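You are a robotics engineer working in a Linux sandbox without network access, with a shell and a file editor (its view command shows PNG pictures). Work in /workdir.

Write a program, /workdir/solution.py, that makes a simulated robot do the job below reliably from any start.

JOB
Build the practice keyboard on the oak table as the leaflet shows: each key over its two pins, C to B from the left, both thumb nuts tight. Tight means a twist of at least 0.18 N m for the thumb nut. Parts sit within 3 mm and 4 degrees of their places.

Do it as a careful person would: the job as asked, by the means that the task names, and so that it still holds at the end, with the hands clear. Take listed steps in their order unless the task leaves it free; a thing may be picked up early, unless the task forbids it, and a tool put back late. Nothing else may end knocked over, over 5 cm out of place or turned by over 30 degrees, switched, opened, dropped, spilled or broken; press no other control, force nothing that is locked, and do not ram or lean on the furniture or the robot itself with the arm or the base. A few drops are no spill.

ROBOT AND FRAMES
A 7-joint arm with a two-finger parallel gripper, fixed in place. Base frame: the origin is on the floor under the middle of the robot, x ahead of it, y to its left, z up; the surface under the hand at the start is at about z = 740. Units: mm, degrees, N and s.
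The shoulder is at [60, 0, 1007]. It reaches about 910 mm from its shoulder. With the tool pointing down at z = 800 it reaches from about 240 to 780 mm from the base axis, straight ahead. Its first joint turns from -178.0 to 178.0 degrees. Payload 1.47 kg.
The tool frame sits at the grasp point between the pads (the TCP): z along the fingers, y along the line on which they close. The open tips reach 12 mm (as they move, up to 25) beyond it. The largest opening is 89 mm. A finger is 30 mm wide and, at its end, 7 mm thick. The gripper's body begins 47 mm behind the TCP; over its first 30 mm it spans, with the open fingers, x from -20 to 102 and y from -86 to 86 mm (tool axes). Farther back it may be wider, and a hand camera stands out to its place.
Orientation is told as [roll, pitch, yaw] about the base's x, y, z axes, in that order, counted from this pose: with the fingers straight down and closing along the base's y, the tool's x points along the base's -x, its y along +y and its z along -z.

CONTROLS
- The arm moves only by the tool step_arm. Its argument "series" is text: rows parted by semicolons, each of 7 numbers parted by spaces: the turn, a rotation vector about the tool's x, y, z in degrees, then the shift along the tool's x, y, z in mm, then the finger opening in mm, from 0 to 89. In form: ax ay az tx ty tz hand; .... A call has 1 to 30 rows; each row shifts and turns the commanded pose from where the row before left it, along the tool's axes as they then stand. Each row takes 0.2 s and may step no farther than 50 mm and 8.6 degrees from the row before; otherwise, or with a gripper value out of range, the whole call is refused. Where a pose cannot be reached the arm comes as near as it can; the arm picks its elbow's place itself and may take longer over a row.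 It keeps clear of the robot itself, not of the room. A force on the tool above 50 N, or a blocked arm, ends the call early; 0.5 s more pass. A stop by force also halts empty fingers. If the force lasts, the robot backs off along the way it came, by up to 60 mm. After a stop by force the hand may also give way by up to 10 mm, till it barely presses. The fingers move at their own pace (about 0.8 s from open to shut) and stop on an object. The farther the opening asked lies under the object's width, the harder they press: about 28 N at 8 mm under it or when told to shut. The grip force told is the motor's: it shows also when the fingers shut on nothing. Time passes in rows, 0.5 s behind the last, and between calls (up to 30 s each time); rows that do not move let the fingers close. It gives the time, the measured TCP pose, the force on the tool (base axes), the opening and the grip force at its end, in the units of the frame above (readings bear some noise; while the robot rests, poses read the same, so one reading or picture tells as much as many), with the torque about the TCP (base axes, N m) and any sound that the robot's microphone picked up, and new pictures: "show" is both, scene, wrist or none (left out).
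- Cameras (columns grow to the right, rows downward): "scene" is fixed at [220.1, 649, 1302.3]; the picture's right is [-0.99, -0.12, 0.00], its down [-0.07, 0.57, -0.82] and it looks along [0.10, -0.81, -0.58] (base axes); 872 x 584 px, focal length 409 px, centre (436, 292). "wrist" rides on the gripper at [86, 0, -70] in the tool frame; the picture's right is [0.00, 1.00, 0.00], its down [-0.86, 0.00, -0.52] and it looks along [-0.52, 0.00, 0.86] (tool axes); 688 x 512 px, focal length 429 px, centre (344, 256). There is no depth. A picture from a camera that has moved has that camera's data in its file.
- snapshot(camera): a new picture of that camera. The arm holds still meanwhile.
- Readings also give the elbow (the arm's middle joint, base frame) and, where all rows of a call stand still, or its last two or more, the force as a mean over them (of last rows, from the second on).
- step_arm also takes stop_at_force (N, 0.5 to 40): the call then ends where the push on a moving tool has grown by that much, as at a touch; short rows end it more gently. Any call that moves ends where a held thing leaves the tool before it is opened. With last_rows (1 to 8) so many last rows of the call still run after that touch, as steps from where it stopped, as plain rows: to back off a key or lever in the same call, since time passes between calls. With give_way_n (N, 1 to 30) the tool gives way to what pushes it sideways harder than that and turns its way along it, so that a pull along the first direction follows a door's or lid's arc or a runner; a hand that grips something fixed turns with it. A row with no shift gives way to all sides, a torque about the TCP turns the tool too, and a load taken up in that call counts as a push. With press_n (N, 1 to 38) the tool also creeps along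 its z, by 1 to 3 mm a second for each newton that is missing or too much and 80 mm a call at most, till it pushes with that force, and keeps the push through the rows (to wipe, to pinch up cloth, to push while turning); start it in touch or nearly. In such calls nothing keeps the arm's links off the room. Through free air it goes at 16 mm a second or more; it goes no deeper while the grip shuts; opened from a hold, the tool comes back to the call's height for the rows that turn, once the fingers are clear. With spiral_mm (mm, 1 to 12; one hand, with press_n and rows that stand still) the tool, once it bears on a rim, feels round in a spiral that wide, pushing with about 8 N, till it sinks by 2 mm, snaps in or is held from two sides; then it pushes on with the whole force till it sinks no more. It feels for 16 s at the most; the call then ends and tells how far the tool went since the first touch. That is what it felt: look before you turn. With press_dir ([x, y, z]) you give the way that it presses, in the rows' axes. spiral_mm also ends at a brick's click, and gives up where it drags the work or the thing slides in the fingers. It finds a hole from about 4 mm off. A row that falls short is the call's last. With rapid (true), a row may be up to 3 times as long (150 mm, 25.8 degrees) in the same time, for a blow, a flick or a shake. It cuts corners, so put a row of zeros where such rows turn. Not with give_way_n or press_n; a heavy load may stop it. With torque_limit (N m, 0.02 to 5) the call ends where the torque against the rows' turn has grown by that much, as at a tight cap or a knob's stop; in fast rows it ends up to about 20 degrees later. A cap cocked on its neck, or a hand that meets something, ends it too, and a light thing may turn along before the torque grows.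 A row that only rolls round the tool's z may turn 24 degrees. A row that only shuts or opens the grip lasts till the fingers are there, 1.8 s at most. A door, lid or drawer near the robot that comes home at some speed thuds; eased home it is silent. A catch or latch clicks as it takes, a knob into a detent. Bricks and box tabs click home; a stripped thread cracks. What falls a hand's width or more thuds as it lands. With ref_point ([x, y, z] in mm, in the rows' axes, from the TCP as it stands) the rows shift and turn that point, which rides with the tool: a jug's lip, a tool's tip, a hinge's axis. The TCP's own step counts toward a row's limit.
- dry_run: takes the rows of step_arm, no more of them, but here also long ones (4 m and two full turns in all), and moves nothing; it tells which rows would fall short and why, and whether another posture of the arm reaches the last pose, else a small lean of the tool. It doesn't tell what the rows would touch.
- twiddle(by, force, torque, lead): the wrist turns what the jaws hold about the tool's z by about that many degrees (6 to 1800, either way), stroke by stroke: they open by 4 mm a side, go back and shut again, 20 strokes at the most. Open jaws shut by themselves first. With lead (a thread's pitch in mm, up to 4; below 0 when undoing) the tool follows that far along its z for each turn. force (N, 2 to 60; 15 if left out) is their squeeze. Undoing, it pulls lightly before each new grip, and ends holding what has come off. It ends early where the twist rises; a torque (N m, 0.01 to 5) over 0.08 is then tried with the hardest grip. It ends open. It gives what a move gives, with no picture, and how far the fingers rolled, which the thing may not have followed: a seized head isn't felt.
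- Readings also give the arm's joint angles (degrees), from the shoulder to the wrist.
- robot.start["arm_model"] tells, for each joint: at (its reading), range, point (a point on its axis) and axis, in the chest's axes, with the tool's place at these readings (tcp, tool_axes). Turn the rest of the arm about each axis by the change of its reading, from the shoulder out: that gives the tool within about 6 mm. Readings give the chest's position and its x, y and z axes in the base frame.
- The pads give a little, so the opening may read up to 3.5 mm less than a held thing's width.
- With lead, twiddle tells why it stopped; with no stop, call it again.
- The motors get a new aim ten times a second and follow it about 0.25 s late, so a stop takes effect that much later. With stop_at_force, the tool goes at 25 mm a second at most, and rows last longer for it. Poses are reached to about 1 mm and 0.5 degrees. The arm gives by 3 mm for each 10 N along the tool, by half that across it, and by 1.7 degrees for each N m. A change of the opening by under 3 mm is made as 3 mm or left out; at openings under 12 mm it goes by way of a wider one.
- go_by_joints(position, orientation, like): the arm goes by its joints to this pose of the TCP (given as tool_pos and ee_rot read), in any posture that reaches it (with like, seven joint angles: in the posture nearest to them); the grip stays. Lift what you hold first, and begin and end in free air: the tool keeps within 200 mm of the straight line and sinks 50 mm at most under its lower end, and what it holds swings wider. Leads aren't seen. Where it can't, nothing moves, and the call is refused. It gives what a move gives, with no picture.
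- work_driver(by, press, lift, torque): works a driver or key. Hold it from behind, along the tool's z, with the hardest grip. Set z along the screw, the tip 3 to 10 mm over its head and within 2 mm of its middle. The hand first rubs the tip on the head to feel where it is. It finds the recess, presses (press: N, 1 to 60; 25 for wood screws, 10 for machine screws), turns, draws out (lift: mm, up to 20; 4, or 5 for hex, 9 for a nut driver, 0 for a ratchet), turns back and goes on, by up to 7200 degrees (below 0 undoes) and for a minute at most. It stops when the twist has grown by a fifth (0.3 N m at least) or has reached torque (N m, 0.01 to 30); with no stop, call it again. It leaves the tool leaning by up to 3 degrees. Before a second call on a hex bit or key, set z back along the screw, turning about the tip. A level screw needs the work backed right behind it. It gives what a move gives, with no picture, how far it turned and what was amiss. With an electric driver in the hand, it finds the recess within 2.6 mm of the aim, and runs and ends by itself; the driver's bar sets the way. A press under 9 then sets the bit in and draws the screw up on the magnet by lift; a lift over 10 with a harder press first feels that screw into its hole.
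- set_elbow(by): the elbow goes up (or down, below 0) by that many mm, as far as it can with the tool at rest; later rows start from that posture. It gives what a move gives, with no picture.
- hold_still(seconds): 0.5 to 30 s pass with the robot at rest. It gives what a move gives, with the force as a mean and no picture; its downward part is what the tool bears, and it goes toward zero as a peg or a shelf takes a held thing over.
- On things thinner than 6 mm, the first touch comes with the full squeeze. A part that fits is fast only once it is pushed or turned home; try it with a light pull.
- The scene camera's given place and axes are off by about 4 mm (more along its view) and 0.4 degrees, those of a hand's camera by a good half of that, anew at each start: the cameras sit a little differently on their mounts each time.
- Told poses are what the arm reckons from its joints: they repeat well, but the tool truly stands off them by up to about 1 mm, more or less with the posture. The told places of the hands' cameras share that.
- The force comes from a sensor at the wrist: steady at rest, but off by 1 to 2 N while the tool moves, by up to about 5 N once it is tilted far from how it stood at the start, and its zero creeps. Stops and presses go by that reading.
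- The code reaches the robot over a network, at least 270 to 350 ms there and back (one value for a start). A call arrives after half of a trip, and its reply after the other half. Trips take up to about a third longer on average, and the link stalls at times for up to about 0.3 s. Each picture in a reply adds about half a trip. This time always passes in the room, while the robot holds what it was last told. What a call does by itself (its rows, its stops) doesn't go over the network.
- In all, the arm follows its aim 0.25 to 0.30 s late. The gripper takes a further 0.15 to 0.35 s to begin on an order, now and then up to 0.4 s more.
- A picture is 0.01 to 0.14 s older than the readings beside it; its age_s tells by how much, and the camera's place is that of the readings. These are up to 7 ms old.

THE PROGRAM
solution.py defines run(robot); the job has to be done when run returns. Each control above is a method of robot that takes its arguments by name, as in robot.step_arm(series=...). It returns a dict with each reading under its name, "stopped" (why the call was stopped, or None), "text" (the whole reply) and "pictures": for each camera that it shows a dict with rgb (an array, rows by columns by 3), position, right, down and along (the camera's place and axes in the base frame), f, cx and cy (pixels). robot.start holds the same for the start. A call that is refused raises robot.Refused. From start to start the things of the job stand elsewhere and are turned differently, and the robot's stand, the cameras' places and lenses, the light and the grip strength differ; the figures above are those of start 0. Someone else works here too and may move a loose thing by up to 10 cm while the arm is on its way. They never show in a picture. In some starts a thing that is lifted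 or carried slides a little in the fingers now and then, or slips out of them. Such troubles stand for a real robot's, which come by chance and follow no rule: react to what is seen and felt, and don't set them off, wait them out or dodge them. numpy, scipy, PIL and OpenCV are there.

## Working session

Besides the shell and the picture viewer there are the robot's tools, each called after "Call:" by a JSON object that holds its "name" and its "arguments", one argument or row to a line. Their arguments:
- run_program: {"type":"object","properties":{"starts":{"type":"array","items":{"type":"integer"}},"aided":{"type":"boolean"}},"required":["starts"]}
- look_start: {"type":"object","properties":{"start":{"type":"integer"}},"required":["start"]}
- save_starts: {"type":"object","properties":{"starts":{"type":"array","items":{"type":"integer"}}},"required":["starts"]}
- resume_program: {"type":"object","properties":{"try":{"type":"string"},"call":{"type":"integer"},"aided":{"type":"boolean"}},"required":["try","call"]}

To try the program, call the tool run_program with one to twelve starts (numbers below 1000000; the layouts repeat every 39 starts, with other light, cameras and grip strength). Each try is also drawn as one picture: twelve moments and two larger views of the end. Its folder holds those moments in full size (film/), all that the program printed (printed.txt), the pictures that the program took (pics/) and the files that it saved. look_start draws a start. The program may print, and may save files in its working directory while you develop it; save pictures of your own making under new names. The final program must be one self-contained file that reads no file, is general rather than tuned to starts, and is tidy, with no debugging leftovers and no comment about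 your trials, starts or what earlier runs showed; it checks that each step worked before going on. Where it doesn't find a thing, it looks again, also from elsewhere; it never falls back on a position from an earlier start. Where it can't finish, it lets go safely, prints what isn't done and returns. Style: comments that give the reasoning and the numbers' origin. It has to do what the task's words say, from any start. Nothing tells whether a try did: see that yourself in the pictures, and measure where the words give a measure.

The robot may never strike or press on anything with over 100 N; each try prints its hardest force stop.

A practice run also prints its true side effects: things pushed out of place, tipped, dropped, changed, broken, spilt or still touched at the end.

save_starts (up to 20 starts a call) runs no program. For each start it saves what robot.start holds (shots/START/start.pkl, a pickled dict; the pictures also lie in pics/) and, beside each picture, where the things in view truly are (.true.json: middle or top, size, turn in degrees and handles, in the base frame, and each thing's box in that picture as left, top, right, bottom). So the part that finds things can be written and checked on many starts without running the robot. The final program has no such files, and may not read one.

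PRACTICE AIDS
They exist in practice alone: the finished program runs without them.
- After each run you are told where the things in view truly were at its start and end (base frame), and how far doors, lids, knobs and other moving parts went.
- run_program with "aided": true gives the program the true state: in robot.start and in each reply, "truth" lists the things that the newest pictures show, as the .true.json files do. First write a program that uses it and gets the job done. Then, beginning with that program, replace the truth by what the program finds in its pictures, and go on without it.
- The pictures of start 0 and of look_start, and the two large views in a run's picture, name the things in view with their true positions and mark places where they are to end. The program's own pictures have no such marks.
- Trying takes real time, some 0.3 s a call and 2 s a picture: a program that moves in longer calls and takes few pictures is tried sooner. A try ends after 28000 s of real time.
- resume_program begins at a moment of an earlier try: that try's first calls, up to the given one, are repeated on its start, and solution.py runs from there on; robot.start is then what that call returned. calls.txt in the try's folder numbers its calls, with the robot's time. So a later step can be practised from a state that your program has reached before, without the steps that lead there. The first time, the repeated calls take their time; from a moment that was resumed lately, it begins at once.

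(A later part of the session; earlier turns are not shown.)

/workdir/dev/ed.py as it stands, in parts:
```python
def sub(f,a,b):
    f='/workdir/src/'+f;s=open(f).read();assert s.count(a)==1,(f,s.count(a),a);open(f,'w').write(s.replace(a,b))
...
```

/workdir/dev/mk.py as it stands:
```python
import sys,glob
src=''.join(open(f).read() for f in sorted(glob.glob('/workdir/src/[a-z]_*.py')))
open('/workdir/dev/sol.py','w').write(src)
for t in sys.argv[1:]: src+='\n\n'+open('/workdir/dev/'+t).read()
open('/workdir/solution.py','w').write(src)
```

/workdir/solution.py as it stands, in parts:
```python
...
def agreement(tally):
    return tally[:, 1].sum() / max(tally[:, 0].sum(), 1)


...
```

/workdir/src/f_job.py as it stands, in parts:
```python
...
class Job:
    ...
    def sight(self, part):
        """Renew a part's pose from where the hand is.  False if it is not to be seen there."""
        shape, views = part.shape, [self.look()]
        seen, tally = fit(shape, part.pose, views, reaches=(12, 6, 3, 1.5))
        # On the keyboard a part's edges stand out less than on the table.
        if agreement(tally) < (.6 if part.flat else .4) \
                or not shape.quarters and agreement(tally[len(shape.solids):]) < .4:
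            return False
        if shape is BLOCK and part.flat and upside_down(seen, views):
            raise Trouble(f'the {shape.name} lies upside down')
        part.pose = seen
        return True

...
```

```bash
cd /workdir; sed -n 280,352p src/f_job.py; grep twiddle runs/055_start1013/trace.txt | cut -c1-330; grep "==" runs/055_start1013/trace.txt | tr '\n' ';'
```

```text
        self.close_on(part, grasp)
        self.loose.remove(part)
        if shape.kind in ('white', 'sharp', 'block') and part.flat:
            self.spots.append(pose(*part.middle[:2], TABLE, yaw_of(part.pose)))

    def close_on(self, part, grasp):
        arm, T = self.arm, part.pose @ grasp.tool
        self.move(T @ pose(z=-50), opening=grasp.opening)
        self.move(T @ pose(z=-36))
        if not self.feel(T, 3, 5) and np.linalg.norm((arm.at - T)[:3, 3]) > 3:
            self.bumps.append(T)
            raise Trouble(f'the fingers met something at the {part.shape.name}')
        arm.grip(0)
        if not grasp.width - 4 < arm.width < max(grasp.width + 3, grasp.opening - 2):
            raise Trouble(f'the {part.shape.name} is not in the fingers')
        self.held = Part(part.shape, inv(grasp.tool))

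    def lift(self):
        self.move(raised(self.arm.aim, 40))
        self.move(self.arm.aim @ pose(z=40 - CARRY))

    def put_down(self, place):
        """Lower the held part the last few millimetres on to the table, and leave it."""
        arm = self.arm
        self.feel(raised(place, -2) @ inv(self.held.pose), 2, 3)
        arm.grip(arm.width + 8)
        self.held = None
        self.move(arm.aim @ pose(z=-CARRY))

    def carry_to(self, place):
        T = place @ inv(self.held.pose)
        self.travel(raised(T, CARRY))
        self.move(raised(T, 25))

    def lay_aside(self):
        """Lay the held part on the nearest free spot, where it is ready if possible.  Returns it as it lies."""
        part = Part(self.held.shape, self.arm.at @ self.held.pose)
        for place in self.free_spots(part) + self.free_spots(part, False):
            T = place @ inv(self.held.pose)
            if self.room(apply(T, hand_points(self.arm.width + 8))) > 1 \
                    and self.can_reach(T, raised(T, CARRY), T @ pose(z=-CARRY)):
                self.carry_to(place)
                self.put_down(place)
                self.loose.append(Part(part.shape, place))
                return self.loose[-1]
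        raise Trouble(f'there is no room to lay the {part.shape.name} down')

    def standing_room(self, part):
        """A pose on end for a fallen part, in which the hand can leave it and take it again from its top side."""
        upright = part.shape.upright
        tools = inv(part.shape.turn) @ slanting_grasp(part.shape).tool, slanting_grasp(upright).tool
        options = []
        for spot, along, yaw in product(self.spots, (-70, 0, 70), range(0, 360, 45)):
            foot = apply(spot, [along, 0, 0])
            stand = pose(*foot, yaw, 90) @ pose(-upright.back, 0, -upright.top / 2)
            poses = [T for tool in tools for T in (stand @ tool, raised(stand @ tool, CARRY),
                                                   stand @ tool @ pose(z=-CARRY))]
            # Best is far from other things, from the ends of the arm's reach, and from the mast on its left.
            wrists = [(apply(T, [0, 0, -270]), arc_of(T)[3]) for T in poses]
            strain = max(abs(radius(p) - 480) + abs(turn) / 2 + 4 * max(bearing(p) - 60, 0) for p, turn in wrists)
            if self.room(foot, part) > 15:
                options.append((strain - min(self.room(foot, part), 150), stand, poses))
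        for _, stand, poses in sorted(options, key=lambda option: option[0]):
            if self.room(np.array([apply(T, hand_points(45)) for T in poses]), part) > 15 and self.can_reach(*poses):
                return stand
        raise Trouble(f'there is no room to turn the {upright.name} over')

    def turn_over(self, part):
        """Right a fallen part.  The fingers cannot lay it on a side that they hold, so it is stood on end between."""
        upright, stand = part.shape.upright, self.standing_room(part)
        self.take(part, slanting_grasp(part.shape))
        self.lift()
        self.carry_to(stand @ inv(part.shape.turn))
#483 t916 twiddle screw<tighten<install (-14.27 97.90 94.34 | -145.64 -0.60 -0.30) F 0.0 -0.4 -0.4 M 0.05 0.0 0.0 w 38.3 0.0 q 22 10 -7 128 2 42 158 fingers rolled: 1060.0 strokes: 7
#485 t980 twiddle screw<tighten<install (-14.07 98.10 92.14 | -145.64 -0.20 -0.80) F 0.3 -0.3 -0.3 M 0.04 0.04 0.0 w 38.3 0.0 q 22 10 -8 128 3 41 157 fingers rolled: 900.0 strokes: 6
#487 t1044 twiddle screw<tighten<install (-13.07 100.00 91.74 | -165.04 0.20 -0.30) F 0.6 -0.1 0.0 M 0.0 0.09 0.01 w 38.9 0.1 q 37 11 -22 128 6 40 174 fingers rolled: 721.0 strokes: 7
#489 t1103 twiddle screw<tighten<install (-14.87 98.90 91.24 | -67.64 0.90 0.30) F 0.0 -0.5 0.1 M 0.08 0.01 0.0 w 38.3 0.0 q 20 10 -6 129 3 40 80 fingers rolled: 429.0 strokes: 7 stopped: the twist at the wrist rose to the torque asked for
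#517 t1215 twiddle screw<tighten<install (-13.69 -97.50 95.34 | -169.94 -0.70 -0.20) F 0.4 -0.4 0.4 M 0.05 0.06 0.0 w 38.3 0.1 q 6 9 -16 130 3 42 157 fingers rolled: 1060.0 strokes: 7
#519 t1280 twiddle screw<tighten<install (-13.99 -97.20 92.24 | -170.44 -0.50 0.00) F -0.1 -0.5 0.4 M 0.06 -0.01 0.0 w 38.3 0.1 q 8 9 -18 130 4 41 157 fingers rolled: 900.0 strokes: 6
#521 t1352 twiddle screw<tighten<install (-14.09 -97.20 91.74 | -67.54 0.50 -0.30) F 0.1 -0.3 0.6 M 0.04 0.03 0.01 w 38.3 0.0 q 0 9 -9 130 2 41 55 fingers rolled: 418.0 strokes: 8
#523 t1440 twiddle screw<tighten<install (-14.09 -97.50 91.94 | -12.14 -0.60 -0.10) F -0.2 -0.4 0.2 M 0.06 -0.01 0.01 w 38.3 0.0 q 6 8 -16 131 3 39 0 fingers rolled: 684.0 strokes: 10
#525 t1492 twiddle screw<tighten<install (-13.59 -97.00 92.24 | 12.16 -0.80 -0.50) F -0.1 -0.5 0.9 M 0.06 0.01 0.0 w 38.9 0.1 q 0 8 -9 131 1 39 -23 fingers rolled: 393.0 strokes: 6 stopped: the twist at the wrist rose to the torque asked for
== C key at call 31;== D key at call 54;== D key at call 71;== E key at call 94;== E key at call 114;== F key at call 137;== G key at call 160;== A key at call 183;== B key at call 206;== C sharp at call 229;== D sharp at call 252;== F sharp at call 275;== G sharp at call 298;== A sharp at call 321;== left end block at call 344;== right end block at call 369;== key rail at call 395;== left thumb nut at call 421;== left thumb nut at call 461;== right thumb nut at call 495;
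```

```bash
cd /workdir; for s in 1002 1007 1064 1013 1028; do echo "--- $s"; k=$(grep "fingers met" runs/055_start$s/trace.txt | head -1 | sed 's/.*at the \(. key\).*/\1/'); grep "fit $k sight" runs/055_start$s/trace.txt | cut -c1-160; done
```

```text
--- 1002
   fit F key sight<take<fetch (9.25 305.75 0.18 | 94.65 0.00 -0.00) moved [-0.31 -0.47  0.  ] [0.   0.   0.04] [[104, 104], [56, 54], [14, 14], [20, 20]]
   fit F key sight<take<fetch (12.39 364.04 0.18 | 94.63 0.00 -0.00) moved [ 0.16 -0.67  0.  ] [ 0.    0.   -0.05] [[104, 104], [56, 56], [14, 14], [20, 20]]
   fit F key sight<fetch<install (12.77 363.99 0.18 | 94.53 0.00 -0.00) moved [-0.08 -0.37 -0.  ] [-0.   0.  -0.1] [[98, 98], [0, 0], [24, 24], [34, 33]]
--- 1007
   fit F key sight<take<fetch (11.72 294.48 0.39 | 90.35 0.00 0.00) moved [0.23 0.42 0.  ] [-0.   0.  -0.1] [[102, 102], [56, 53], [14, 14], [20, 20]]
   fit F key sight<take<fetch (-15.89 361.71 0.39 | 90.54 0.00 0.00) moved [ 0.6  -0.02  0.  ] [-0.    0.   -0.21] [[102, 95], [56, 41], [14, 14], [20, 20]]
   fit F key sight<fetch<install (-15.63 361.76 0.39 | 90.69 0.00 0.00) moved [ 0.05 -0.26  0.  ] [-0.    0.    0.14] [[89, 89], [1, 1], [24, 24], [34, 34]]
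--- 1064
   fit F key sight<take<fetch (13.60 319.84 1.05 | 90.65 0.00 0.00) moved [0.34 0.31 0.  ] [-0.    0.   -0.11] [[102, 102], [53, 52], [14, 14], [20, 20]]
   fit F key sight<take<shift (-4.69 408.55 1.05 | 91.21 0.00 0.00) moved [0.62 0.39 0.  ] [-0.    0.   -0.01] [[122, 122], [53, 52], [14, 14], [18, 18]]
   fit F key sight<take<fetch (-53.24 334.02 1.05 | 93.84 0.00 0.00) moved [-0.02  0.23  0.  ] [-0.    0.    0.06] [[102, 102], [53, 53], [14, 14], [20, 20]]
   fit F key sight<fetch<install (-53.43 334.69 1.05 | 93.80 0.00 0.00) moved [ 0.68  0.14 -0.  ] [-0.    0.   -0.04] [[96, 96], [0, 0], [24, 24], [32, 32]]
--- 1013
   fit D key sight<take<fetch (129.75 287.84 0.05 | 85.38 -0.00 -0.00) moved [ 0.23 -0.44  0.  ] [0.   0.   0.06] [[102, 102], [60, 56], [14, 14], [20, 20]]
   fit D key sight<take<fetch (136.99 347.63 0.05 | 85.35 -0.00 -0.00) moved [ 0.32 -0.22  0.  ] [ 0.    0.   -0.05] [[102, 102], [60, 57], [14, 14], [20, 20]]
   fit D key sight<fetch<install (136.58 347.60 0.05 | 85.18 0.00 -0.00) moved [-0.07  0.41  0.  ] [ 0.    0.   -0.17] [[83, 83], [2, 1], [24, 24], [32, 27]]
--- 1028
   fit E key sight<take<fetch (-189.66 260.47 1.51 | 92.05 0.00 -0.00) moved [ 0.5   0.43 -0.  ] [ 0.   -0.    0.05] [[102, 102], [53, 52], [14, 14], [18, 18]]
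   fit E key sight<take<fetch (-186.62 340.09 1.51 | 91.84 0.00 -0.00) moved [ 0.81  0.08 -0.  ] [ 0.   -0.   -0.04] [[102, 102], [53, 51], [14, 14], [18, 18]]
   fit E key sight<fetch<install (-186.04 339.82 1.51 | 91.84 0.00 -0.00) moved [-0.29 -0.57 -0.  ] [ 0.  0. -0.] [[92, 92], [5, 4], [24, 22], [32, 32]]
```

```bash
cd /workdir; grep -h "fit end block sight<fetch" runs/055_*/trace.txt | sed 's/.*moved//' ; echo; grep -h "fit key rail sight<fetch" runs/055_*/trace.txt | sed 's/.*moved//'; echo; grep -n "def agreement" -A6 src/d_vision.py; grep -n "^def fit" -A62 src/d_vision.py
```

```text
 [-0.05 -0.28 -0.  ] [-0.   -0.   -0.07] [[101, 95], [24, 24], [24, 22]]
 [ 0.17 -0.47 -0.  ] [-0.   -0.   -0.07] [[101, 87], [24, 24], [24, 23]]
 [-0.2 -0.1 -0. ] [ 0.   -0.   -0.12] [[101, 74], [24, 23], [24, 23]]
 [-0.67 -0.16 -0.  ] [-0.    0.    0.16] [[100, 72], [24, 22], [24, 19]]
 [ 0.12 -0.16 -0.  ] [ 0.    0.   -0.06] [[101, 72], [24, 18], [24, 10]]
 [ 0.19  0.52 -0.  ] [0.   0.   0.22] [[101, 73], [24, 18], [24, 19]]
 [ 0.14 -0.4   0.  ] [-0.   -0.    0.07] [[99, 71], [24, 24], [24, 24]]
 [-0.17 -0.08  0.  ] [ 0.  -0.  -0.1] [[103, 76], [24, 16], [24, 21]]
 [ 0.13  0.93 -0.  ] [ 0.    0.   -0.13] [[68, 68], [24, 24], [24, 23]]
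 [ 0.41  0.37 -0.  ] [0.   0.   0.05] [[71, 69], [24, 23], [24, 20]]
 [ 0.57  0.22 -0.  ] [0.   0.   0.16] [[101, 74], [24, 9], [24, 23]]
 [-0.    0.11 -0.  ] [-0.    0.   -0.13] [[104, 87], [24, 17], [24, 24]]
 [ 0.2   0.43 -0.  ] [-0.    0.    0.17] [[98, 75], [24, 23], [24, 24]]
 [ 0.42  0.13 -0.  ] [-0.    0.    0.17] [[98, 78], [24, 23], [24, 24]]
 [-0.83 -0.5   0.  ] [ 0.   -0.    0.03] [[100, 73], [24, 24], [24, 8]]
 [-0.41  0.09  0.  ] [-0.   -0.    0.06] [[99, 72], [24, 13], [24, 22]]
 [ 0.42 -0.53  0.  ] [ 0.   -0.    0.05] [[104, 89], [24, 22], [24, 21]]
 [ 0.2  -0.19 -0.  ] [0.   0.   0.18] [[102, 79], [24, 22], [24, 24]]
 [ 0.83  0.21 -0.  ] [-0.    0.    0.22] [[101, 99], [24, 24], [24, 24]]
 [ 0.51 -0.05 -0.  ] [0.   0.   0.07] [[100, 96], [24, 24], [24, 24]]
 [-0.53 -0.39  0.  ] [-0.  -0.  -0.2] [[95, 68], [24, 17], [24, 16]]
 [-1.5  -0.25  0.  ] [-0.   -0.   -0.09] [[95, 71], [24, 23], [24, 6]]
 [0.28 0.15 0.  ] [-0.    0.    0.31] [[103, 74], [24, 21], [24, 10]]
 [-0.83 -1.04  0.  ] [-0.   -0.    0.69] [[99, 81], [24, 21], [24, 23]]

 [ 0.1   0.17 -0.  ] [-0.   -0.   -0.08] [[109, 108], [24, 19], [0, 0]]
 [-0.43 -0.01 -0.  ] [-0.    0.    0.01] [[108, 106], [0, 0], [24, 15]]
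 [-0.51 -0.13  0.  ] [-0.    0.    0.02] [[109, 109], [0, 0], [24, 20]]
 [-0.32 -0.23  0.  ] [ 0.   -0.    0.07] [[111, 111], [0, 0], [24, 22]]
 [ 0.99 -0.13 -0.  ] [ 0.    0.   -0.27] [[102, 100], [0, 0], [22, 11]]
 [ 0.02  0.43 -0.  ] [-0.  -0.  -0.3] [[114, 112], [24, 24], [0, 0]]
 [ 0.74 -0.12 -0.  ] [ 0.   -0.   -0.06] [[106, 93], [24, 19], [0, 0]]
 [ 0.48 -0.13  0.  ] [-0.    0.    0.12] [[113, 113], [24, 20], [0, 0]]
 [ 0.63  0.83 -0.  ] [-0.   -0.   -0.07] [[109, 103], [24, 18], [0, 0]]
 [ 0.33 -0.2  -0.  ] [-0.   -0.   -0.01] [[115, 115], [24, 21], [0, 0]]
 [-0.02 -0.85 -0.  ] [ 0.   -0.   -0.21] [[100, 100], [0, 0], [36, 22]]
 [-0.59 -0.6   0.  ] [ 0.   -0.    0.54] [[111, 111], [24, 23], [0, 0]]

193:def agreement(tally):
194-    return tally[:, 1].sum() / max(tally[:, 0].sum(), 1)
195-
196-
197-def find_frame(views):
198-    """The frame's pose from its front felt, a green patch of 164 by 63, or None."""
199-    cell = 2.5
150:def fit(shape, T, views, leeway=ON_TABLE, reaches=(3, 1.5), calibrate=False):
151-    """Move a shape from T till its edges lie on those in the views.
152-
153-    leeway is how far it is expected to be off (shift and turn in its own axes).  With calibrate, the camera's
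154-    correction is fitted too.  Returns the pose and, for each piece, [edge points in view, those that agree].
155-    """
156-    camera = views[0].camera
157-    leeway = np.r_[leeway, 5, 5, 5, .5, .5, .5] if calibrate else np.asarray(leeway, float)
158-    start, mount, x = T, camera.correction, np.zeros(len(leeway))
159-
160-    def state(x):
161-        return start @ twist(x[:3], x[3:6]), mount @ twist(x[6:9], x[9:]) if calibrate else mount
162-
163-    def misses(x):
164-        T, correction = state(x)
165-        return np.concatenate([((view.project(apply(T, points), view.told @ correction) - target) * normals).sum(1)
166-                               for view, points, target, normals in matches])
167-
168-    tally = np.zeros((len(shape.solids + shape.patches), 2))
169-    for reach in reaches:
170-        matches, owners, tally = [], [], tally * 0
171-        for view in views:
172-            points, normals, tones, owner = outline(shape, T, view)
173-            if len(points):
174-                uv = view.project(apply(T, points))
175-                offset, strength = find_edges(view, uv, normals, tones, reach)
176-                clear = strength > EDGE
177-                matches.append((view, points[clear], (uv + offset[:, None] * normals)[clear], normals[clear]))
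178-                owners += list(owner[clear])
179-                np.add.at(tally[:, 0], owner, 1)
180-        if len(owners) < 8:
181-            return T, tally
182-        for scale in (reach, reach / 2, .5):
183-            miss = misses(x)
184-            J = np.stack([(misses(x + 1e-3 * unit) - miss) / 1e-3 for unit in np.eye(len(x))], 1)
185-            weight = 1 / (1 + (miss / scale) ** 2)
186-            x = x - np.linalg.solve(J.T @ (J * weight[:, None]) + np.diag(1 / leeway ** 2),
187-                                    J.T @ (weight * miss) + x / leeway ** 2)
188-        T, camera.correction = state(x)
189-        np.add.at(tally[:, 1], owners, abs(misses(x)) < 1.2)
190-    return T, tally
191-
192-
193-def agreement(tally):
194-    return tally[:, 1].sum() / max(tally[:, 0].sum(), 1)
195-
196-
197-def find_frame(views):
198-    """The frame's pose from its front felt, a green patch of 164 by 63, or None."""
199-    cell = 2.5
200-    xs, ys = np.arange(-300, 900, cell), np.arange(-800, 900, cell)
201-    colour, seen = mosaic(views, grid(pose(z=TABLE + 19), xs, ys))
202-    green = seen & (colour[..., 1] > 1.15 * colour[..., 0] + 5) & (colour[..., 1] > colour[..., 2] + 5)
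203-    best = (.6, None)
204-    for contour in cv2.findContours(green.astype(np.uint8), cv2.RETR_EXTERNAL, cv2.CHAIN_APPROX_SIMPLE)[0]:
205-        corners = cv2.boxPoints(cv2.minAreaRect(contour))[:, ::-1] * cell + [xs[0], ys[0]]
206-        short, long = sorted((corners[1] - corners[0], corners[2] - corners[1]), key=np.linalg.norm)
207-        if abs(np.linalg.norm(long) - 164) < 25 and abs(np.linalg.norm(short) - 63) < 20:
208-            for way in (short, -short):
209-                guess = pose(*corners.mean(0), TABLE, np.degrees(np.arctan2(way[1], way[0]))) @ pose(x=109.6)
210-                T, tally = fit(FRAME, guess, views, reaches=(10, 5, 3), leeway=[10, 10, 5, 1e-3, 1e-3, 5])
211-                best = max(best, (agreement(tally) + .3, T), key=lambda pair: pair[0])
212-    return None if best[1] is None else pose(*best[1][:2, 3], TABLE, yaw_of(best[1]))
```

```bash
cd /workdir/dev; export PYTHONPATH=.:$PYTHONPATH; cat > /tmp/e.py <<'E'
from ed import *
sub('f_job.py','''        # On the keyboard a part's edges stand out less than on the table.
        if agreement(tally) < (.6 if part.flat else .4) \\
''','''        # On the keyboard, or in the shade of the hand, a part's edges stand out less than on the bare table.
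        if agreement(tally) < (.6 if part.flat and not self.held else .4) \\
''')
E
cat ed.py; python /tmp/e.py; grep -n "shade of the hand" -A3 ../src/f_job.py; python mk.py; cd ..; wc -l solution.py; awk 'length>120' solution.py | wc -l; tail -15 solution.py; python -m pyflakes solution.py 2>&1 | head; grep -n -i -E "open\(|pickle|truth|trace|debug|start [0-9]|trial|earlier run" solution.py
```

```text
def sub(f,a,b):
    f='/workdir/src/'+f;s=open(f).read();assert s.count(a)==1,(f,s.count(a),a);open(f,'w').write(s.replace(a,b))
def between(f,a,b,new):
    """replace from the start of a up to the start of b (None: end of file)"""
    f='/workdir/src/'+f;s=open(f).read();assert s.count(a)==1,(f,s.count(a),a);i=s.index(a);j=s.index(b,i+1) if b else len(s);open(f,'w').write(s[:i]+new+s[j:])
253:        # On the keyboard, or in the shade of the hand, a part's edges stand out less than on the bare table.
254-        if agreement(tally) < (.6 if part.flat and not self.held else .4) \
255-                or not shape.quarters and agreement(tally[len(shape.solids):]) < .4:
256-            return False
1659 solution.py
0
                self.arm.grip(self.arm.width + 8)
                self.rise()
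            self.move(raised(self.arm.aim, 80))


def run(robot):
    job = Job(robot)
    try:
        job.arm.unfold()
        job.survey()
        job.build()
        print('The keyboard is built.')
    except Trouble as trouble:
        print(f'Stopped: {trouble}.  Not fitted:', ', '.join(place.name for step in job.todo for place in step))
    job.withdraw()
python3.13: No module named pyflakes
```

```bash
cd /workdir; cat src/d_vision.py
```

```text
# ---------------------------------------------------------------- seeing

def sample(image, uv):
    """Colours at pixel positions of any array shape (pixel centres lie at +0.5)."""
    flat = (uv.reshape(-1, 2) - .5).astype(np.float32)
    padded = np.pad(flat, ((0, -len(flat) % 512), (0, 0))).reshape(-1, 512, 2)
    out = cv2.remap(image, padded, None, cv2.INTER_LINEAR, borderMode=cv2.BORDER_REPLICATE)
    return out.reshape(-1, *image.shape[2:])[:len(flat)].reshape(*uv.shape[:-1], *image.shape[2:])


def camera_pose(picture):
    u, _, v = np.linalg.svd(np.array([picture['right'], picture['down'], picture['along']]).T)
    T = np.eye(4)
    T[:3, :3], T[:3, 3] = u @ v, picture['position']
    return T


class Camera:
    """The hand camera's place on the tool as told, the correction for how it really sits, and its white balance."""

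    def __init__(self, picture, tool):
        self.on_tool = inv(tool) @ camera_pose(picture)
        self.reset()

    def reset(self):
        self.correction, self.gain = np.eye(4), np.ones(3, np.float32)

    def balance(self, views, frame):
        """Take out the colour cast.  The front felt never glares; in plain light its colours are 1 : 1.65 : 1.17."""
        gain = np.array([1, 1.65, 1.17]) / tint(views, frame, grid(pose(z=19), np.arange(-130, -88, 8),
                                                                  np.arange(-70, 71, 10)).reshape(-1, 3))
        self.gain = (gain / gain.min()).astype(np.float32)


class View:
    def __init__(self, picture, opening, camera):
        self.image = picture['rgb'].astype(np.float32)
        self.f, self.centre = picture['f'], np.array([picture['cx'], picture['cy']])
        self.camera, self.told = camera, camera_pose(picture)
        self.tool = self.told @ inv(camera.on_tool)
        self.clear = np.zeros(self.image.shape[:2], np.uint8)
        self.clear[3:-3, 3:-3] = 1
        # Each finger hides the outline of a pad that widens into a knuckle.
        tip, inner = tip_length(opening), opening / 2
        for side in (-1, 1):
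            for thick, start, end, half in ((8, 1, -24, 16), (14, -19, -46, 16), (60, -46, -62, 20)):
                self.hide(apply(self.tool, box(-half, half, side * inner, side * (inner + thick),
                                               tip + start, tip + end)))

    def hide(self, corners):
        """Leave out the part of the picture that this convex thing fills."""
        fill = np.linspace(corners[:, None], corners[None], 12).reshape(-1, 3)
        fill = fill[(fill - self.eye[:3, 3]) @ self.eye[:3, 2] > 5]
        if len(fill):
            cv2.fillConvexPoly(self.clear, cv2.convexHull(np.round(self.project(fill)).astype(np.int32)), 0)

    @cached_property
    def holes(self):
        return find_holes(self)

    @cached_property
    def ridges(self):
        """How clear an edge (0 to 1) runs within a pixel of each place in the picture."""
        slope = np.hypot(*np.gradient(cv2.GaussianBlur(self.image, (0, 0), .8), axis=(0, 1))).max(2)
        return cv2.GaussianBlur(np.clip(slope / 4 - .5, 0, 1) * self.clear, (0, 0), .8)

    @property
    def eye(self):
        return self.told @ self.camera.correction

    def project(self, points, eye=None):
        eye = self.eye if eye is None else eye
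        local = (points - eye[:3, 3]) @ eye[:3, :3]
        return local[..., :2] / np.maximum(local[..., 2:], 1.) * self.f + self.centre

    def on_level(self, uv, z):
        """Where the rays through these pixels meet the height z."""
        eye = self.eye
        rays = np.c_[(uv - self.centre) / self.f, np.ones(len(uv))] @ eye[:3, :3].T
        return eye[:3, 3] + rays * (z - eye[2, 3]) / np.minimum(rays[:, 2:], -.05)

    def sees(self, uv):
        return sample(self.clear, uv) > 0

    def colours(self, points):
        uv = self.project(points)
        return np.minimum(sample(self.image, uv) * self.camera.gain, 255), self.sees(uv)


def grid(T, xs, ys):
    return apply(T, np.stack(np.broadcast_arrays(xs[:, None], ys[None, :], 0.), -1))


def mosaic(views, points):
    """Mean colour of these points over the views, and whether any view shows them."""
    total, count = 0, 0
    for view in views:
        colour, seen = view.colours(points)
        total, count = total + colour * seen[..., None], count + seen
    return total / np.maximum(count, 1)[..., None], count > 0


def outline(shape, T, view):
    """Points on the edges that the view shows of a shape at T, their outward normals in the picture, and tones."""
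    spacing = 6 * np.linalg.norm(apply(T, shape.solids[0][0].mean(0)) - view.eye[:3, 3]) / view.f
    pieces = shape.solids + shape.patches
    flat = [view.project(apply(T, corners)).astype(np.float32) for corners, _ in pieces]
    rings = [cv2.convexHull(uv, returnPoints=False)[:, 0] for uv in flat]
    sides = []
    for uv, ring in zip(flat, rings):
        along = uv[np.roll(ring, -1)] - uv[ring]
        sides.append(np.c_[along[:, 1], -along[:, 0]] / (np.linalg.norm(along, axis=1)[:, None] + 1e-9))
    points, normals, tones, owner = [], [], [], []
    for k, ((corners, tone), ring) in enumerate(zip(pieces, rings)):
        for a, b, normal in zip(corners[ring], corners[np.roll(ring, -1)], sides[k]):
            # Holes are small but tell the most, so they are sampled more densely.
            n = int(np.ceil(np.linalg.norm(b - a) / spacing * (1 if k < len(shape.solids) else 2)))
            points.append(a + (b - a) * (np.arange(n)[:, None] + 1) / (n + 1))
            normals += [normal] * n
            tones += [tone] * n
            owner += [k] * n
    points, normals, tones, owner = np.vstack(points), np.array(normals), np.array(tones), np.array(owner)
    uv = view.project(apply(T, points))
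    keep = view.sees(uv + 3 * normals) & view.sees(uv - 3 * normals)
    for k in range(len(shape.solids)):
        hidden = np.all(((uv[:, None] - flat[k][rings[k]]) * sides[k]).sum(2) < 1.5, axis=1)
        keep &= ~(hidden & (owner != k) & (owner < len(shape.solids)))
    return points[keep], normals[keep], tones[keep], owner[keep]


def find_edges(view, uv, normals, tones, reach):
    """The offset (pixels, outward) and strength of the clearest edge within reach of each point."""
    steps = np.arange(-reach - 1.5, reach + 1.51, .5)
    across = normals[:, ::-1] * [1, -1]
    line = uv[:, None] + steps[:, None] * normals[:, None]
    profile = sum(sample(view.image, line + k * across[:, None]) for k in (-1, 0, 1)) / 3
    drop, steps = profile[:, :-3] - profile[:, 3:], steps[:-3] + .75
    strength = np.where(tones.any(1)[:, None], np.maximum((drop * tones[:, None]).sum(2), 0),
                        np.linalg.norm(drop, axis=2) / 1.5)
    best = (strength * (1 - .3 * (steps / (reach + 1)) ** 2)).argmax(1)
    peak = strength[np.arange(len(uv)), best]
    weight = np.maximum(strength - peak[:, None] / 2, 0) * (abs(steps - steps[best][:, None]) <= 1.5)
    return (weight * steps).sum(1) / (weight.sum(1) + 1e-9), peak


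EDGE = 6.   # grey levels across 1.5 pixels; grain and wood figure stay under it
ON_TABLE = np.array([10, 10, 1e-3, 1e-3, 1e-3, 5])


def fit(shape, T, views, leeway=ON_TABLE, reaches=(3, 1.5), calibrate=False):
    """Move a shape from T till its edges lie on those in the views.

    leeway is how far it is expected to be off (shift and turn in its own axes).  With calibrate, the camera's
    correction is fitted too.  Returns the pose and, for each piece, [edge points in view, those that agree].
    """
    camera = views[0].camera
    leeway = np.r_[leeway, 5, 5, 5, .5, .5, .5] if calibrate else np.asarray(leeway, float)
    start, mount, x = T, camera.correction, np.zeros(len(leeway))

    def state(x):
        return start @ twist(x[:3], x[3:6]), mount @ twist(x[6:9], x[9:]) if calibrate else mount

    def misses(x):
        T, correction = state(x)
        return np.concatenate([((view.project(apply(T, points), view.told @ correction) - target) * normals).sum(1)
                               for view, points, target, normals in matches])

    tally = np.zeros((len(shape.solids + shape.patches), 2))
    for reach in reaches:
        matches, owners, tally = [], [], tally * 0
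        for view in views:
            points, normals, tones, owner = outline(shape, T, view)
            if len(points):
                uv = view.project(apply(T, points))
                offset, strength = find_edges(view, uv, normals, tones, reach)
                clear = strength > EDGE
                matches.append((view, points[clear], (uv + offset[:, None] * normals)[clear], normals[clear]))
                owners += list(owner[clear])
                np.add.at(tally[:, 0], owner, 1)
        if len(owners) < 8:
            return T, tally
        for scale in (reach, reach / 2, .5):
            miss = misses(x)
            J = np.stack([(misses(x + 1e-3 * unit) - miss) / 1e-3 for unit in np.eye(len(x))], 1)
            weight = 1 / (1 + (miss / scale) ** 2)
            x = x - np.linalg.solve(J.T @ (J * weight[:, None]) + np.diag(1 / leeway ** 2),
                                    J.T @ (weight * miss) + x / leeway ** 2)
        T, camera.correction = state(x)
        np.add.at(tally[:, 1], owners, abs(misses(x)) < 1.2)
    return T, tally


def agreement(tally):
    return tally[:, 1].sum() / max(tally[:, 0].sum(), 1)


def find_frame(views):
    """The frame's pose from its front felt, a green patch of 164 by 63, or None."""
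    cell = 2.5
    xs, ys = np.arange(-300, 900, cell), np.arange(-800, 900, cell)
    colour, seen = mosaic(views, grid(pose(z=TABLE + 19), xs, ys))
    green = seen & (colour[..., 1] > 1.15 * colour[..., 0] + 5) & (colour[..., 1] > colour[..., 2] + 5)
    best = (.6, None)
    for contour in cv2.findContours(green.astype(np.uint8), cv2.RETR_EXTERNAL, cv2.CHAIN_APPROX_SIMPLE)[0]:
        corners = cv2.boxPoints(cv2.minAreaRect(contour))[:, ::-1] * cell + [xs[0], ys[0]]
        short, long = sorted((corners[1] - corners[0], corners[2] - corners[1]), key=np.linalg.norm)
        if abs(np.linalg.norm(long) - 164) < 25 and abs(np.linalg.norm(short) - 63) < 20:
            for way in (short, -short):
                guess = pose(*corners.mean(0), TABLE, np.degrees(np.arctan2(way[1], way[0]))) @ pose(x=109.6)
                T, tally = fit(FRAME, guess, views, reaches=(10, 5, 3), leeway=[10, 10, 5, 1e-3, 1e-3, 5])
                best = max(best, (agreement(tally) + .3, T), key=lambda pair: pair[0])
    return None if best[1] is None else pose(*best[1][:2, 3], TABLE, yaw_of(best[1]))


def find_holes(view):
    """Pixels of dark spots that are lighter all round at 5.4 mm: just beyond any hole, just within any part."""
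    cell, height, width = .7, *view.clear.shape
    foot = view.eye[:2, 3]
    corners = view.on_level(np.array([[0, 0], [width, 0], [0, height], [width, height]]), 762)[:, :2]
    low, high = np.maximum(corners.min(0), foot - 450), np.minimum(corners.max(0), foot + 450)
    points = grid(pose(z=762), np.arange(low[0], high[0], cell), np.arange(low[1], high[1], cell))
    colour, seen = view.colours(points)
    light = cv2.GaussianBlur(np.log(colour + 12), (0, 0), 1.2)
    ring = cv2.circle(np.zeros((17, 17), np.uint8), (8, 8), 8, 1)
    depth = (cv2.erode(light, ring) - light).max(2) * cv2.erode(seen.astype(np.uint8), ring)
    found = []
    for i, j in np.argwhere((depth > .15) & (depth == cv2.dilate(depth, np.ones((13, 13))))):
        near = np.s_[max(i - 7, 0):i + 8, max(j - 7, 0):j + 8]
        weight = np.maximum(depth[near] - .2 * depth[i, j], 0)
        found.append((points[near] * weight[..., None]).sum((0, 1)) / weight.sum())
    return view.project(np.reshape(found, (-1, 3)))


class Part:
    def __init__(self, shape, T, score=1.):
        self.shape, self.pose, self.score = shape, T, score

    @property
    def middle(self):
        return apply(self.pose, self.shape.middle)

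    @property
    def flat(self):
        """Whether it lies on the bare table with both ends."""
        corners = self.shape.corners
        z, front = apply(self.pose, corners)[:, 2] - corners[:, 2].min(), corners[:, 0] < self.shape.middle[0]
        return max(z[front].min(), z[~front].min()) < TABLE + 6 and abs(self.pose[2, 1]) < .2

    def holds(self, points, margin=0.):
        """Which of these points lie inside it, or within the margin (one for each of its axes, if need be)."""
        local = apply(inv(self.pose), points)
        return np.any([np.all((local > corners.min(0) - margin) & (local < corners.max(0) + margin), -1)
                       for corners, _ in self.shape.solids], 0)

    def covers(self, points, margin):
        return self.holds(points, np.array([margin, margin, np.inf]))

    @property
    def spine(self):
        shape = self.shape
        return apply(self.pose, [[x, 0, shape.top - 6] for x in np.linspace(shape.front + 8, shape.back - 8, 30)])


def tint(views, T, points):
    """Median colour of these points of a part, or NaN where no view shows them."""
    colours = [c for colour, seen in (view.colours(apply(T, points)) for view in views) for c in colour[seen]]
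    return np.median(colours, 0) + 4 if colours else np.full(3, np.nan)


def right_colours(shape, T, views):
    """Colours are compared as ratios, which exposure hardly changes.

    Against red, the table has 0.6 to 0.8 of green and 0.3 to 0.55 of blue, a key's tail over 0.83 and 0.54.
    """
    def along(z, *xs):
        return tint(views, T, [[x, 0, z] for x in xs])

    if shape.kind in ('white', 'sharp'):
        tail, end = along(18, 10, 18, 26, 34), along(18, 60, 72, 84, 94)
        if not tail[1] > .8 * tail[0] or not tail[2] > .48 * tail[0] or end[1] < max(.79 * end[0], .5 * tail[1]):
            return False
        top = along(shape.height, -35, -45, -55, -65, -75, -85)
        if shape.kind == 'white':
            return top[2] > .8 * top[0] and top[1] > .6 * tail[1]
        return top[2] > .6 * top[0] and top[1] < .9 * tail[1]
    if shape.kind == 'nut':
        ring = circle(0, 5.6 if shape.quarters else 8, 14)
        top = tint(views, T, ring)
        plain = any(seen.all() and np.ptp(colour[:, 0]) < .3 * top[0]
                    for colour, seen in (view.colours(apply(T, ring)) for view in views))
        return plain and top[1] > .66 * top[0] and top[2] < 1.02 * top[0] and top[0] > 90
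    top = along(shape.height, -70, -45, -20, 20, 45, 70)
    return top[1] < .6 * top[0] if shape.kind == 'rail' else top[2] > .8 * top[0]


def dot_miss(shape, T, views):
    """How far (degrees) the hue of a white key's dot is from this key's; white and the grey letter add no hue."""
    disc = np.vstack([shape.dot, (shape.dot + shape.dot.mean(0)) / 2])
    colours = np.vstack([colour[seen] for colour, seen in (view.colours(apply(T, disc)) for view in views)])
    if len(colours) < 12:
        return 180.
    r, g, b = colours.mean(0) / tint(views, T, [[x, 0, 18] for x in (-50, -70, -90, -105, -115)])
    return abs(wrap(np.degrees(np.arctan2(np.sqrt(3) * (g - b), 2 * r - g - b)) - shape.hue))


def upside_down(T, views):
    """Whether a block lies on its top.  Its holes go right through, so only the outline of its sloping nose tells."""
    shares = []
    for shape in (BLOCK, rolled(BLOCK, 2)):
        hits, fitted = [], fit(shape, T, views)[0]
        for view in views:
            points, normals, tones, _ = outline(shape, fitted, view)
            if (points[:, 0] < -108).any():
                offset, strength = find_edges(view, view.project(apply(fitted, points)), normals, tones, 2)
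                hits += list(((strength > EDGE) & (abs(offset) < 1.2))[points[:, 0] < -108])
        shares.append((sum(hits) + 2) / (len(hits) + 4))
    return shares[1] > shares[0] + .1


def confirm(shape, T, views, reaches=(3, 1.5)):
    """The part, if the views bear out a shape lying about at T; else None."""
    T, tally = fit(shape, T, views, reaches=reaches)
    solids, holes = tally[:len(shape.solids)], tally[len(shape.solids):]
    if solids[:, 0].min() < 8 or holes[:, 0].sum() < 4 or not right_colours(shape, T, views):
        return None
    score = min(agreement(solids), (solids[:, 1] / solids[:, 0]).min() + .2, agreement(holes) + .25)
    if shape.kind == 'white':
        score -= dot_miss(shape, T, views) / 150
    if shape is BLOCK and upside_down(T, views):
        shape = rolled(BLOCK, 2)
    return Part(shape, T, score) if score > (.7 if shape.kind in ('nut', 'rail') else .5) else None


def sits(shape, goal, view):
    """Whether the view, taken from over the back of the frame, shows the part seated at goal."""
    T, tally = fit(shape, goal, [view], [.7, .4, .5, .2, .3, .4], (4, 2))
    if agreement(tally[:len(shape.solids)]) < .5 or np.linalg.norm((T - goal)[:2, 3]) > 2.5:
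        return False
    if shape.kind not in ('white', 'sharp'):
        return True
    # A key caught on its neighbour stands high in front, where the slanting view then shows it too far forward.
    y, front, plain = (shape.dot[:, 1].mean(), -148.5, -110) if shape.kind == 'white' else (0, -90.5, -70)
    own, inside, outside = (tint([view], goal, [[x, y + d, shape.height] for d in (-2, 0, 2)])
                            for x in (plain, front + 4.5, front - 7))
    return np.linalg.norm(outside - own) > 2 * np.linalg.norm(inside - own) + 20


def distinct(found):
    """One part for each place.  Any hole may pass for a nut, and an upturned nut for an upright one: these give way."""
    parts = []
    for part in sorted(found, key=lambda part: (part.shape.kind == 'nut', part.shape is NUT, -part.score)):
        if not any(other.covers(part.spine, 2).any() for other in parts):
            parts.append(part)
    return parts


def find_parts(views, frame):
    """The parts that lie the right way up on the table.  Holes at the right distance suggest them."""
    found, holes = [], [view.holes for view in views]
    for shapes, z in (([SHARP, *WHITE_KEYS.values()], 18), ([BLOCK], 32), ([RAIL], 14), ([NUT, NUT_UPTURNED], 14)):
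        spots = np.vstack([view.on_level(uv, TABLE + z) for view, uv in zip(views, holes)])
        spots = spots[~Part(BOARD, frame).covers(spots, 0) & (radius(spots.T) < REACH), :2]
        spots = spots[~np.tril(np.linalg.norm(spots[:, None] - spots, axis=2) < 2, -1).any(1)]
        first, last = shapes[0].holes[0], shapes[0].holes[-1]
        apart = np.linalg.norm(spots[:, None] - spots, axis=2)
        for i, j in np.argwhere(abs(apart - (last - first)) <= min(last - first, 3)):
            way = spots[j] - (spots[i] if i != j else SHOULDER)   # a nut is taken to face outward
            T = pose(*(spots[i] + spots[j]) / 2, TABLE, np.degrees(np.arctan2(way[1], way[0])))
            T = T @ pose(-(first + last) / 2)
            if any(part.shape in shapes and part.score > .75 and abs(part.pose - T)[:3, 3].max() < 4
                   for part in found):
                continue
            near = [view for view in views
                    if view.colours(apply(T, [[x, 0, z] for x in (shapes[-1].front, 0, shapes[-1].back)]))[1].any()]
            for shape in shapes if near else ():
                if right_colours(shape, T, near) and (shape.kind != 'white' or dot_miss(shape, T, near) < 60):
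                    found += filter(None, [confirm(shape, T, near, (4, 2, 1.5))])
    return distinct(found)


def straight_edges(views):
    """The ends of straight, roughly level edges that stand clear of the table, triangulated from the views."""
    slopes = [np.stack(np.gradient(cv2.GaussianBlur(view.image, (0, 0), 1), axis=(1, 0)), -1) for view in views]
    heights = TABLE + np.array([(a, b) for a, b in product(np.arange(-6, 110, 2.), repeat=2) if abs(a - b) < 50])
    edges = []
    for view in views:
        lines = [cv2.createLineSegmentDetector().detect(channel.astype(np.uint8))[0]
                 for channel in (view.image[..., 0], view.image[..., 2])]
        for ends in np.vstack([found for found in lines if found is not None]).reshape(-1, 2, 2) + .5:
            if np.linalg.norm(ends[1] - ends[0]) < 45 or not view.sees(np.linspace(*ends, 5)).all():
                continue
            # Try all heights for the two ends: at the right ones every view has the same change of colour there.
            a, b = (view.on_level(np.tile(end, (len(heights), 1)), z[:, None]) for end, z in zip(ends, heights.T))
            points, changes = np.linspace(a, b, 12)[1:-1], []
            for other, slope in zip(views, slopes):
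                uv = other.project(points)
                across = (uv[-1] - uv[0])[:, ::-1] * [1, -1] / np.linalg.norm(uv[-1] - uv[0], axis=1)[:, None]
                change = sum(sample(np.ascontiguousarray(slope[..., k]), uv) * across[:, k, None] for k in (0, 1))
                changes.append(change * other.sees(uv)[..., None])
            own = changes[views.index(view)]
            match = sum(np.minimum((change * own).sum(2) / ((own ** 2).sum(2) + 4), 1.2) for change in changes).mean(0)
            best = match.argmax()
            if match[best] > 2 and heights[best].mean() > TABLE + 8:
                edges.append(np.array([a[best], b[best]]))
    return edges


def askew(way, frame):
    """The angle between a direction and the nearest of the frame's axes."""
    return abs((np.degrees(np.arctan2(way[1], way[0])) - yaw_of(frame) + 45) % 90 - 45)


def likeness(shape, T, tally, views):
    """How well a fitted shape, lying any way up, accounts for what the views show."""
    solids, patches = tally[:len(shape.solids)], tally[len(shape.solids):]
    r, g, b = tint(views, T, [[x, 0, shape.top] for x in (-12, 10, 18, 26, 34, 60)])
    if not {'rail': g < .6 * r, 'block': b > .8 * r}.get(shape.kind, g > .8 * r and b > .48 * r):
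        return 0.
    score = min(agreement(solids), ((solids[:, 1] + 2) / (solids[:, 0] + 4)).min() + .3)
    if patches[:, 0].sum() > 10:
        score += .4 * (agreement(patches) - .5)
    if shape.kind == 'white':   # the ivory on its top is bluer than the wood under it
        blue = []
        for z, way in ((18, 1), (0, -1)):
            face = T @ shape.turn @ pose(-70, 0, z)
            facing = [view for view in views if way * apply(inv(face), view.eye[:3, 3])[2] > 50]
            r, _, b = tint(facing, face, [[x, 0, 0] for x in range(-45, 40, 5)])
            blue.append(way * (b / r - .72))
        score += np.clip(blue, -.1, .1)[~np.isnan(blue)].sum()
    return score


def poses_along(shape, lean, edges, views):
    """Poses that lay an upper edge of the shape, leaning so far sideways, along one of these; the likeliest first."""
    guesses, slides = [], np.arange(shape.front + 20, shape.back - 20, 3.)
    for edge, turn, side in product(edges, (0, 180), (-.5, .5)):
        T = edge @ pose(yaw=turn, roll=lean) @ pose(0, side * shape.width, -shape.top)
        hits, count = np.zeros(len(slides)), 100.
        for view in views:
            uv = view.project(apply(T, outline(shape, T, view)[0] - slides[:, None, None] * [1, 0, 0]))
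            if uv.size:
                hits, count = hits + sample(view.ridges, uv).sum(1), count + view.sees(uv).sum(1)
        guesses.append(((hits / count).max(), T @ pose(-slides[(hits / count).argmax()])))
    return [T for _, T in sorted(guesses, key=lambda guess: -guess[0])]


def find_fallen(views, wanted, known, frame, before):
    """Long parts that lie any way up, on the table or on other things; wanted tells how many of each shape.

    Edges that belong to nothing known suggest them, and so do the parts as they lay before.
    On the frame only what lies askew is told from the rest.
    """
    def accounted_for(points, margin, parts=known):
        on_frame = Part(BOARD, frame).covers(points, 6).mean() > .8 and askew(points[-1] - points[0], frame) < 2.5
        return on_frame or any(part.holds(points, margin).mean() > .6 for part in parts)

    edges, options, found = [], [], []
    for ends in sorted(straight_edges(views), key=lambda ends: -np.linalg.norm(ends[1] - ends[0])):
        repeated = any(abs(apply(inv(edge), ends) * [0, 1, .5]).max() < 2 for edge in edges)
        if not repeated and not accounted_for(np.linspace(*ends, 10), np.array([5, 3, 12])):
            dx, dy, dz = ends[1] - ends[0]
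            edges.append(pose(*ends.mean(0), *np.degrees([np.arctan2(dy, dx), -np.arctan2(dz, np.hypot(dx, dy))])))
    for upright, lean in product(wanted, (0, -30, 30)):
        # Only what does not clearly lie on a face is tried as leaning on something.
        if lean and max((part.score for part in options if part.shape.upright is upright), default=0) > .9:
            continue
        # The rail is the same upside down.
        for shape in (rolled(upright, quarters) for quarters in range(2 if upright is RAIL else 4)):
            guesses = [part.pose for part in before if part.shape is shape and not lean] \
                + poses_along(shape, lean, edges[:30], views)
            for T in [T for T in guesses if not accounted_for(Part(shape, T).spine, 0)][:4 if lean else 8]:
                T, tally = fit(shape, T, views, [10, 5, 8, 5, 4, 3], (6, 3, 1.5))
                part = Part(shape, T, likeness(shape, T, tally, views) - abs(lean) / 300)
                if part.score > .65 and tally[:, 0].sum() > 150 and part.spine[:, 2].min() > TABLE:
                    options.append(part)
    for part in sorted(options, key=lambda part: -part.score):
        if sum(other.shape.upright is part.shape.upright for other in found) < wanted[part.shape.upright] \
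                and not accounted_for(part.spine, 0) and not accounted_for(part.spine, np.array([0, 5, 20]), found):
            if part.flat:
                level = pose(*part.pose[:2, 3], TABLE, yaw_of(part.pose)) @ part.shape.rest
                part.pose = fit(part.shape, level, views)[0]
            # The rail's ends are alike; with the outer one as its back it is easier to reach.
            if part.shape.upright is RAIL and abs(wrap(yaw_of(part.pose) - bearing(part.middle))) > 90:
                part.pose = part.pose @ pose(yaw=180)
            found.append(part)
    return found


def brass_spots(views, z):
    """Places at this height that are yellower than the plain wood round them, the yellowest first."""
    xs, ys = np.arange(-300, 1000, 3.), np.arange(-800, 1000, 3.)
    colour, seen = mosaic(views, grid(pose(z=z), xs, ys))
    r, g, b = np.moveaxis(colour.astype(np.float32) + 4, 2, 0)
    yellow = (g - b) / (r + 30)
    excess = cv2.GaussianBlur(yellow, (0, 0), 1.5) - cv2.GaussianBlur(yellow, (0, 0), 6)
    wood = cv2.blur((seen & (abs(g / r - .7) < .15) & (abs(b / r - .45) < .2)).astype(np.float32), (21, 21))
    peaks = np.argwhere((excess > .03) & (wood > .6) & (excess == cv2.dilate(excess, np.ones((9, 9)))))
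    return [np.array([xs[i], ys[j], z]) for i, j in sorted(peaks, key=lambda ij: -excess[tuple(ij)])]


def find_tumbled(views, count, known):
    """So many nuts that stand on their rims."""
    found = []
    for spot in [spot for spot in brass_spots(views, TABLE + 18) if not any(p.covers(spot, 3) for p in known)][:6]:
        fits = [fit(NUT_ON_RIM, pose(*spot[:2], TABLE, yaw), views, [10, 10, 1e-3, 1e-3, 1e-3, 20], (6, 3, 1.5))
                for yaw in range(0, 360, 30)]
        T, tally = max(fits, key=lambda fitted: agreement(fitted[1]))
        r, g, b = tint(views, T, [[x, y, 24] for x in (-2, 2) for y in range(-8, 9, 2)])
        if agreement(tally) > .6 and tally[1, 0] > 3 and g > .7 * r and g - b > .33 * r:
            found.append(Part(NUT_ON_RIM, T, agreement(tally)))
    return sorted(found, key=lambda part: -part.score)[:count]


def find_nuts_on_keys(views, known, frame):
    """Nuts that have fallen on the keyboard, where they may lie aslant on the pins."""
    found = []
    for view, shape in product(views, (NUT, NUT_UPTURNED)):
        spots = view.on_level(view.holes, TABLE + KEY_TOP + 2 + NUT.height)
        for spot in spots[Part(BOARD, frame).covers(spots, 0)]:
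            T = pose(*spot[:2], TABLE + KEY_TOP + 2, yaw_of(frame))
            if right_colours(shape, T, [view]):
                T = fit(shape, T, views, [10, 10, 4, 10, 10, 1e-3], (10, 6, 3, 2))[0]
                found += filter(None, [confirm(shape, T, views)])
    known = known + [Part(NUT, frame @ place.pose) for place in STEPS[-1]]
    return [nut for nut in distinct(found) if not any(part.covers(nut.middle, 0) for part in known)]


def find_leaflet(views, frame):
    """The middle of the leaflet's lower edge: 443 mm of white paper that begin behind the frame."""
    best, xs, ys = (-np.inf, None), np.arange(110, 420, 3.), np.arange(-600, 600, 5.)
    colour, _ = mosaic(views, grid(frame @ pose(z=3), np.arange(-200, 720, 3.), np.arange(-750, 750, 3.)))
    paper = np.clip(colour.min(2) / (colour.max(2) + 20), .4, .75).astype(np.float32)
    for yaw in range(-30, 31):
        strip = sample(paper, (grid(pose(yaw=yaw), xs, ys)[..., 1::-1] + [750, 200]) / 3 + .5)
        step = cv2.blur(strip[3:] - strip[:-3], (89, 2), borderType=cv2.BORDER_CONSTANT)
        i, j = np.unravel_index(step.argmax(), step.shape)
        best = max(best, (step[i, j], frame @ pose(yaw=yaw) @ pose(xs[i] + 3, ys[j])), key=lambda b: b[0])
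    return best[1] if best[0] > .08 else None
```

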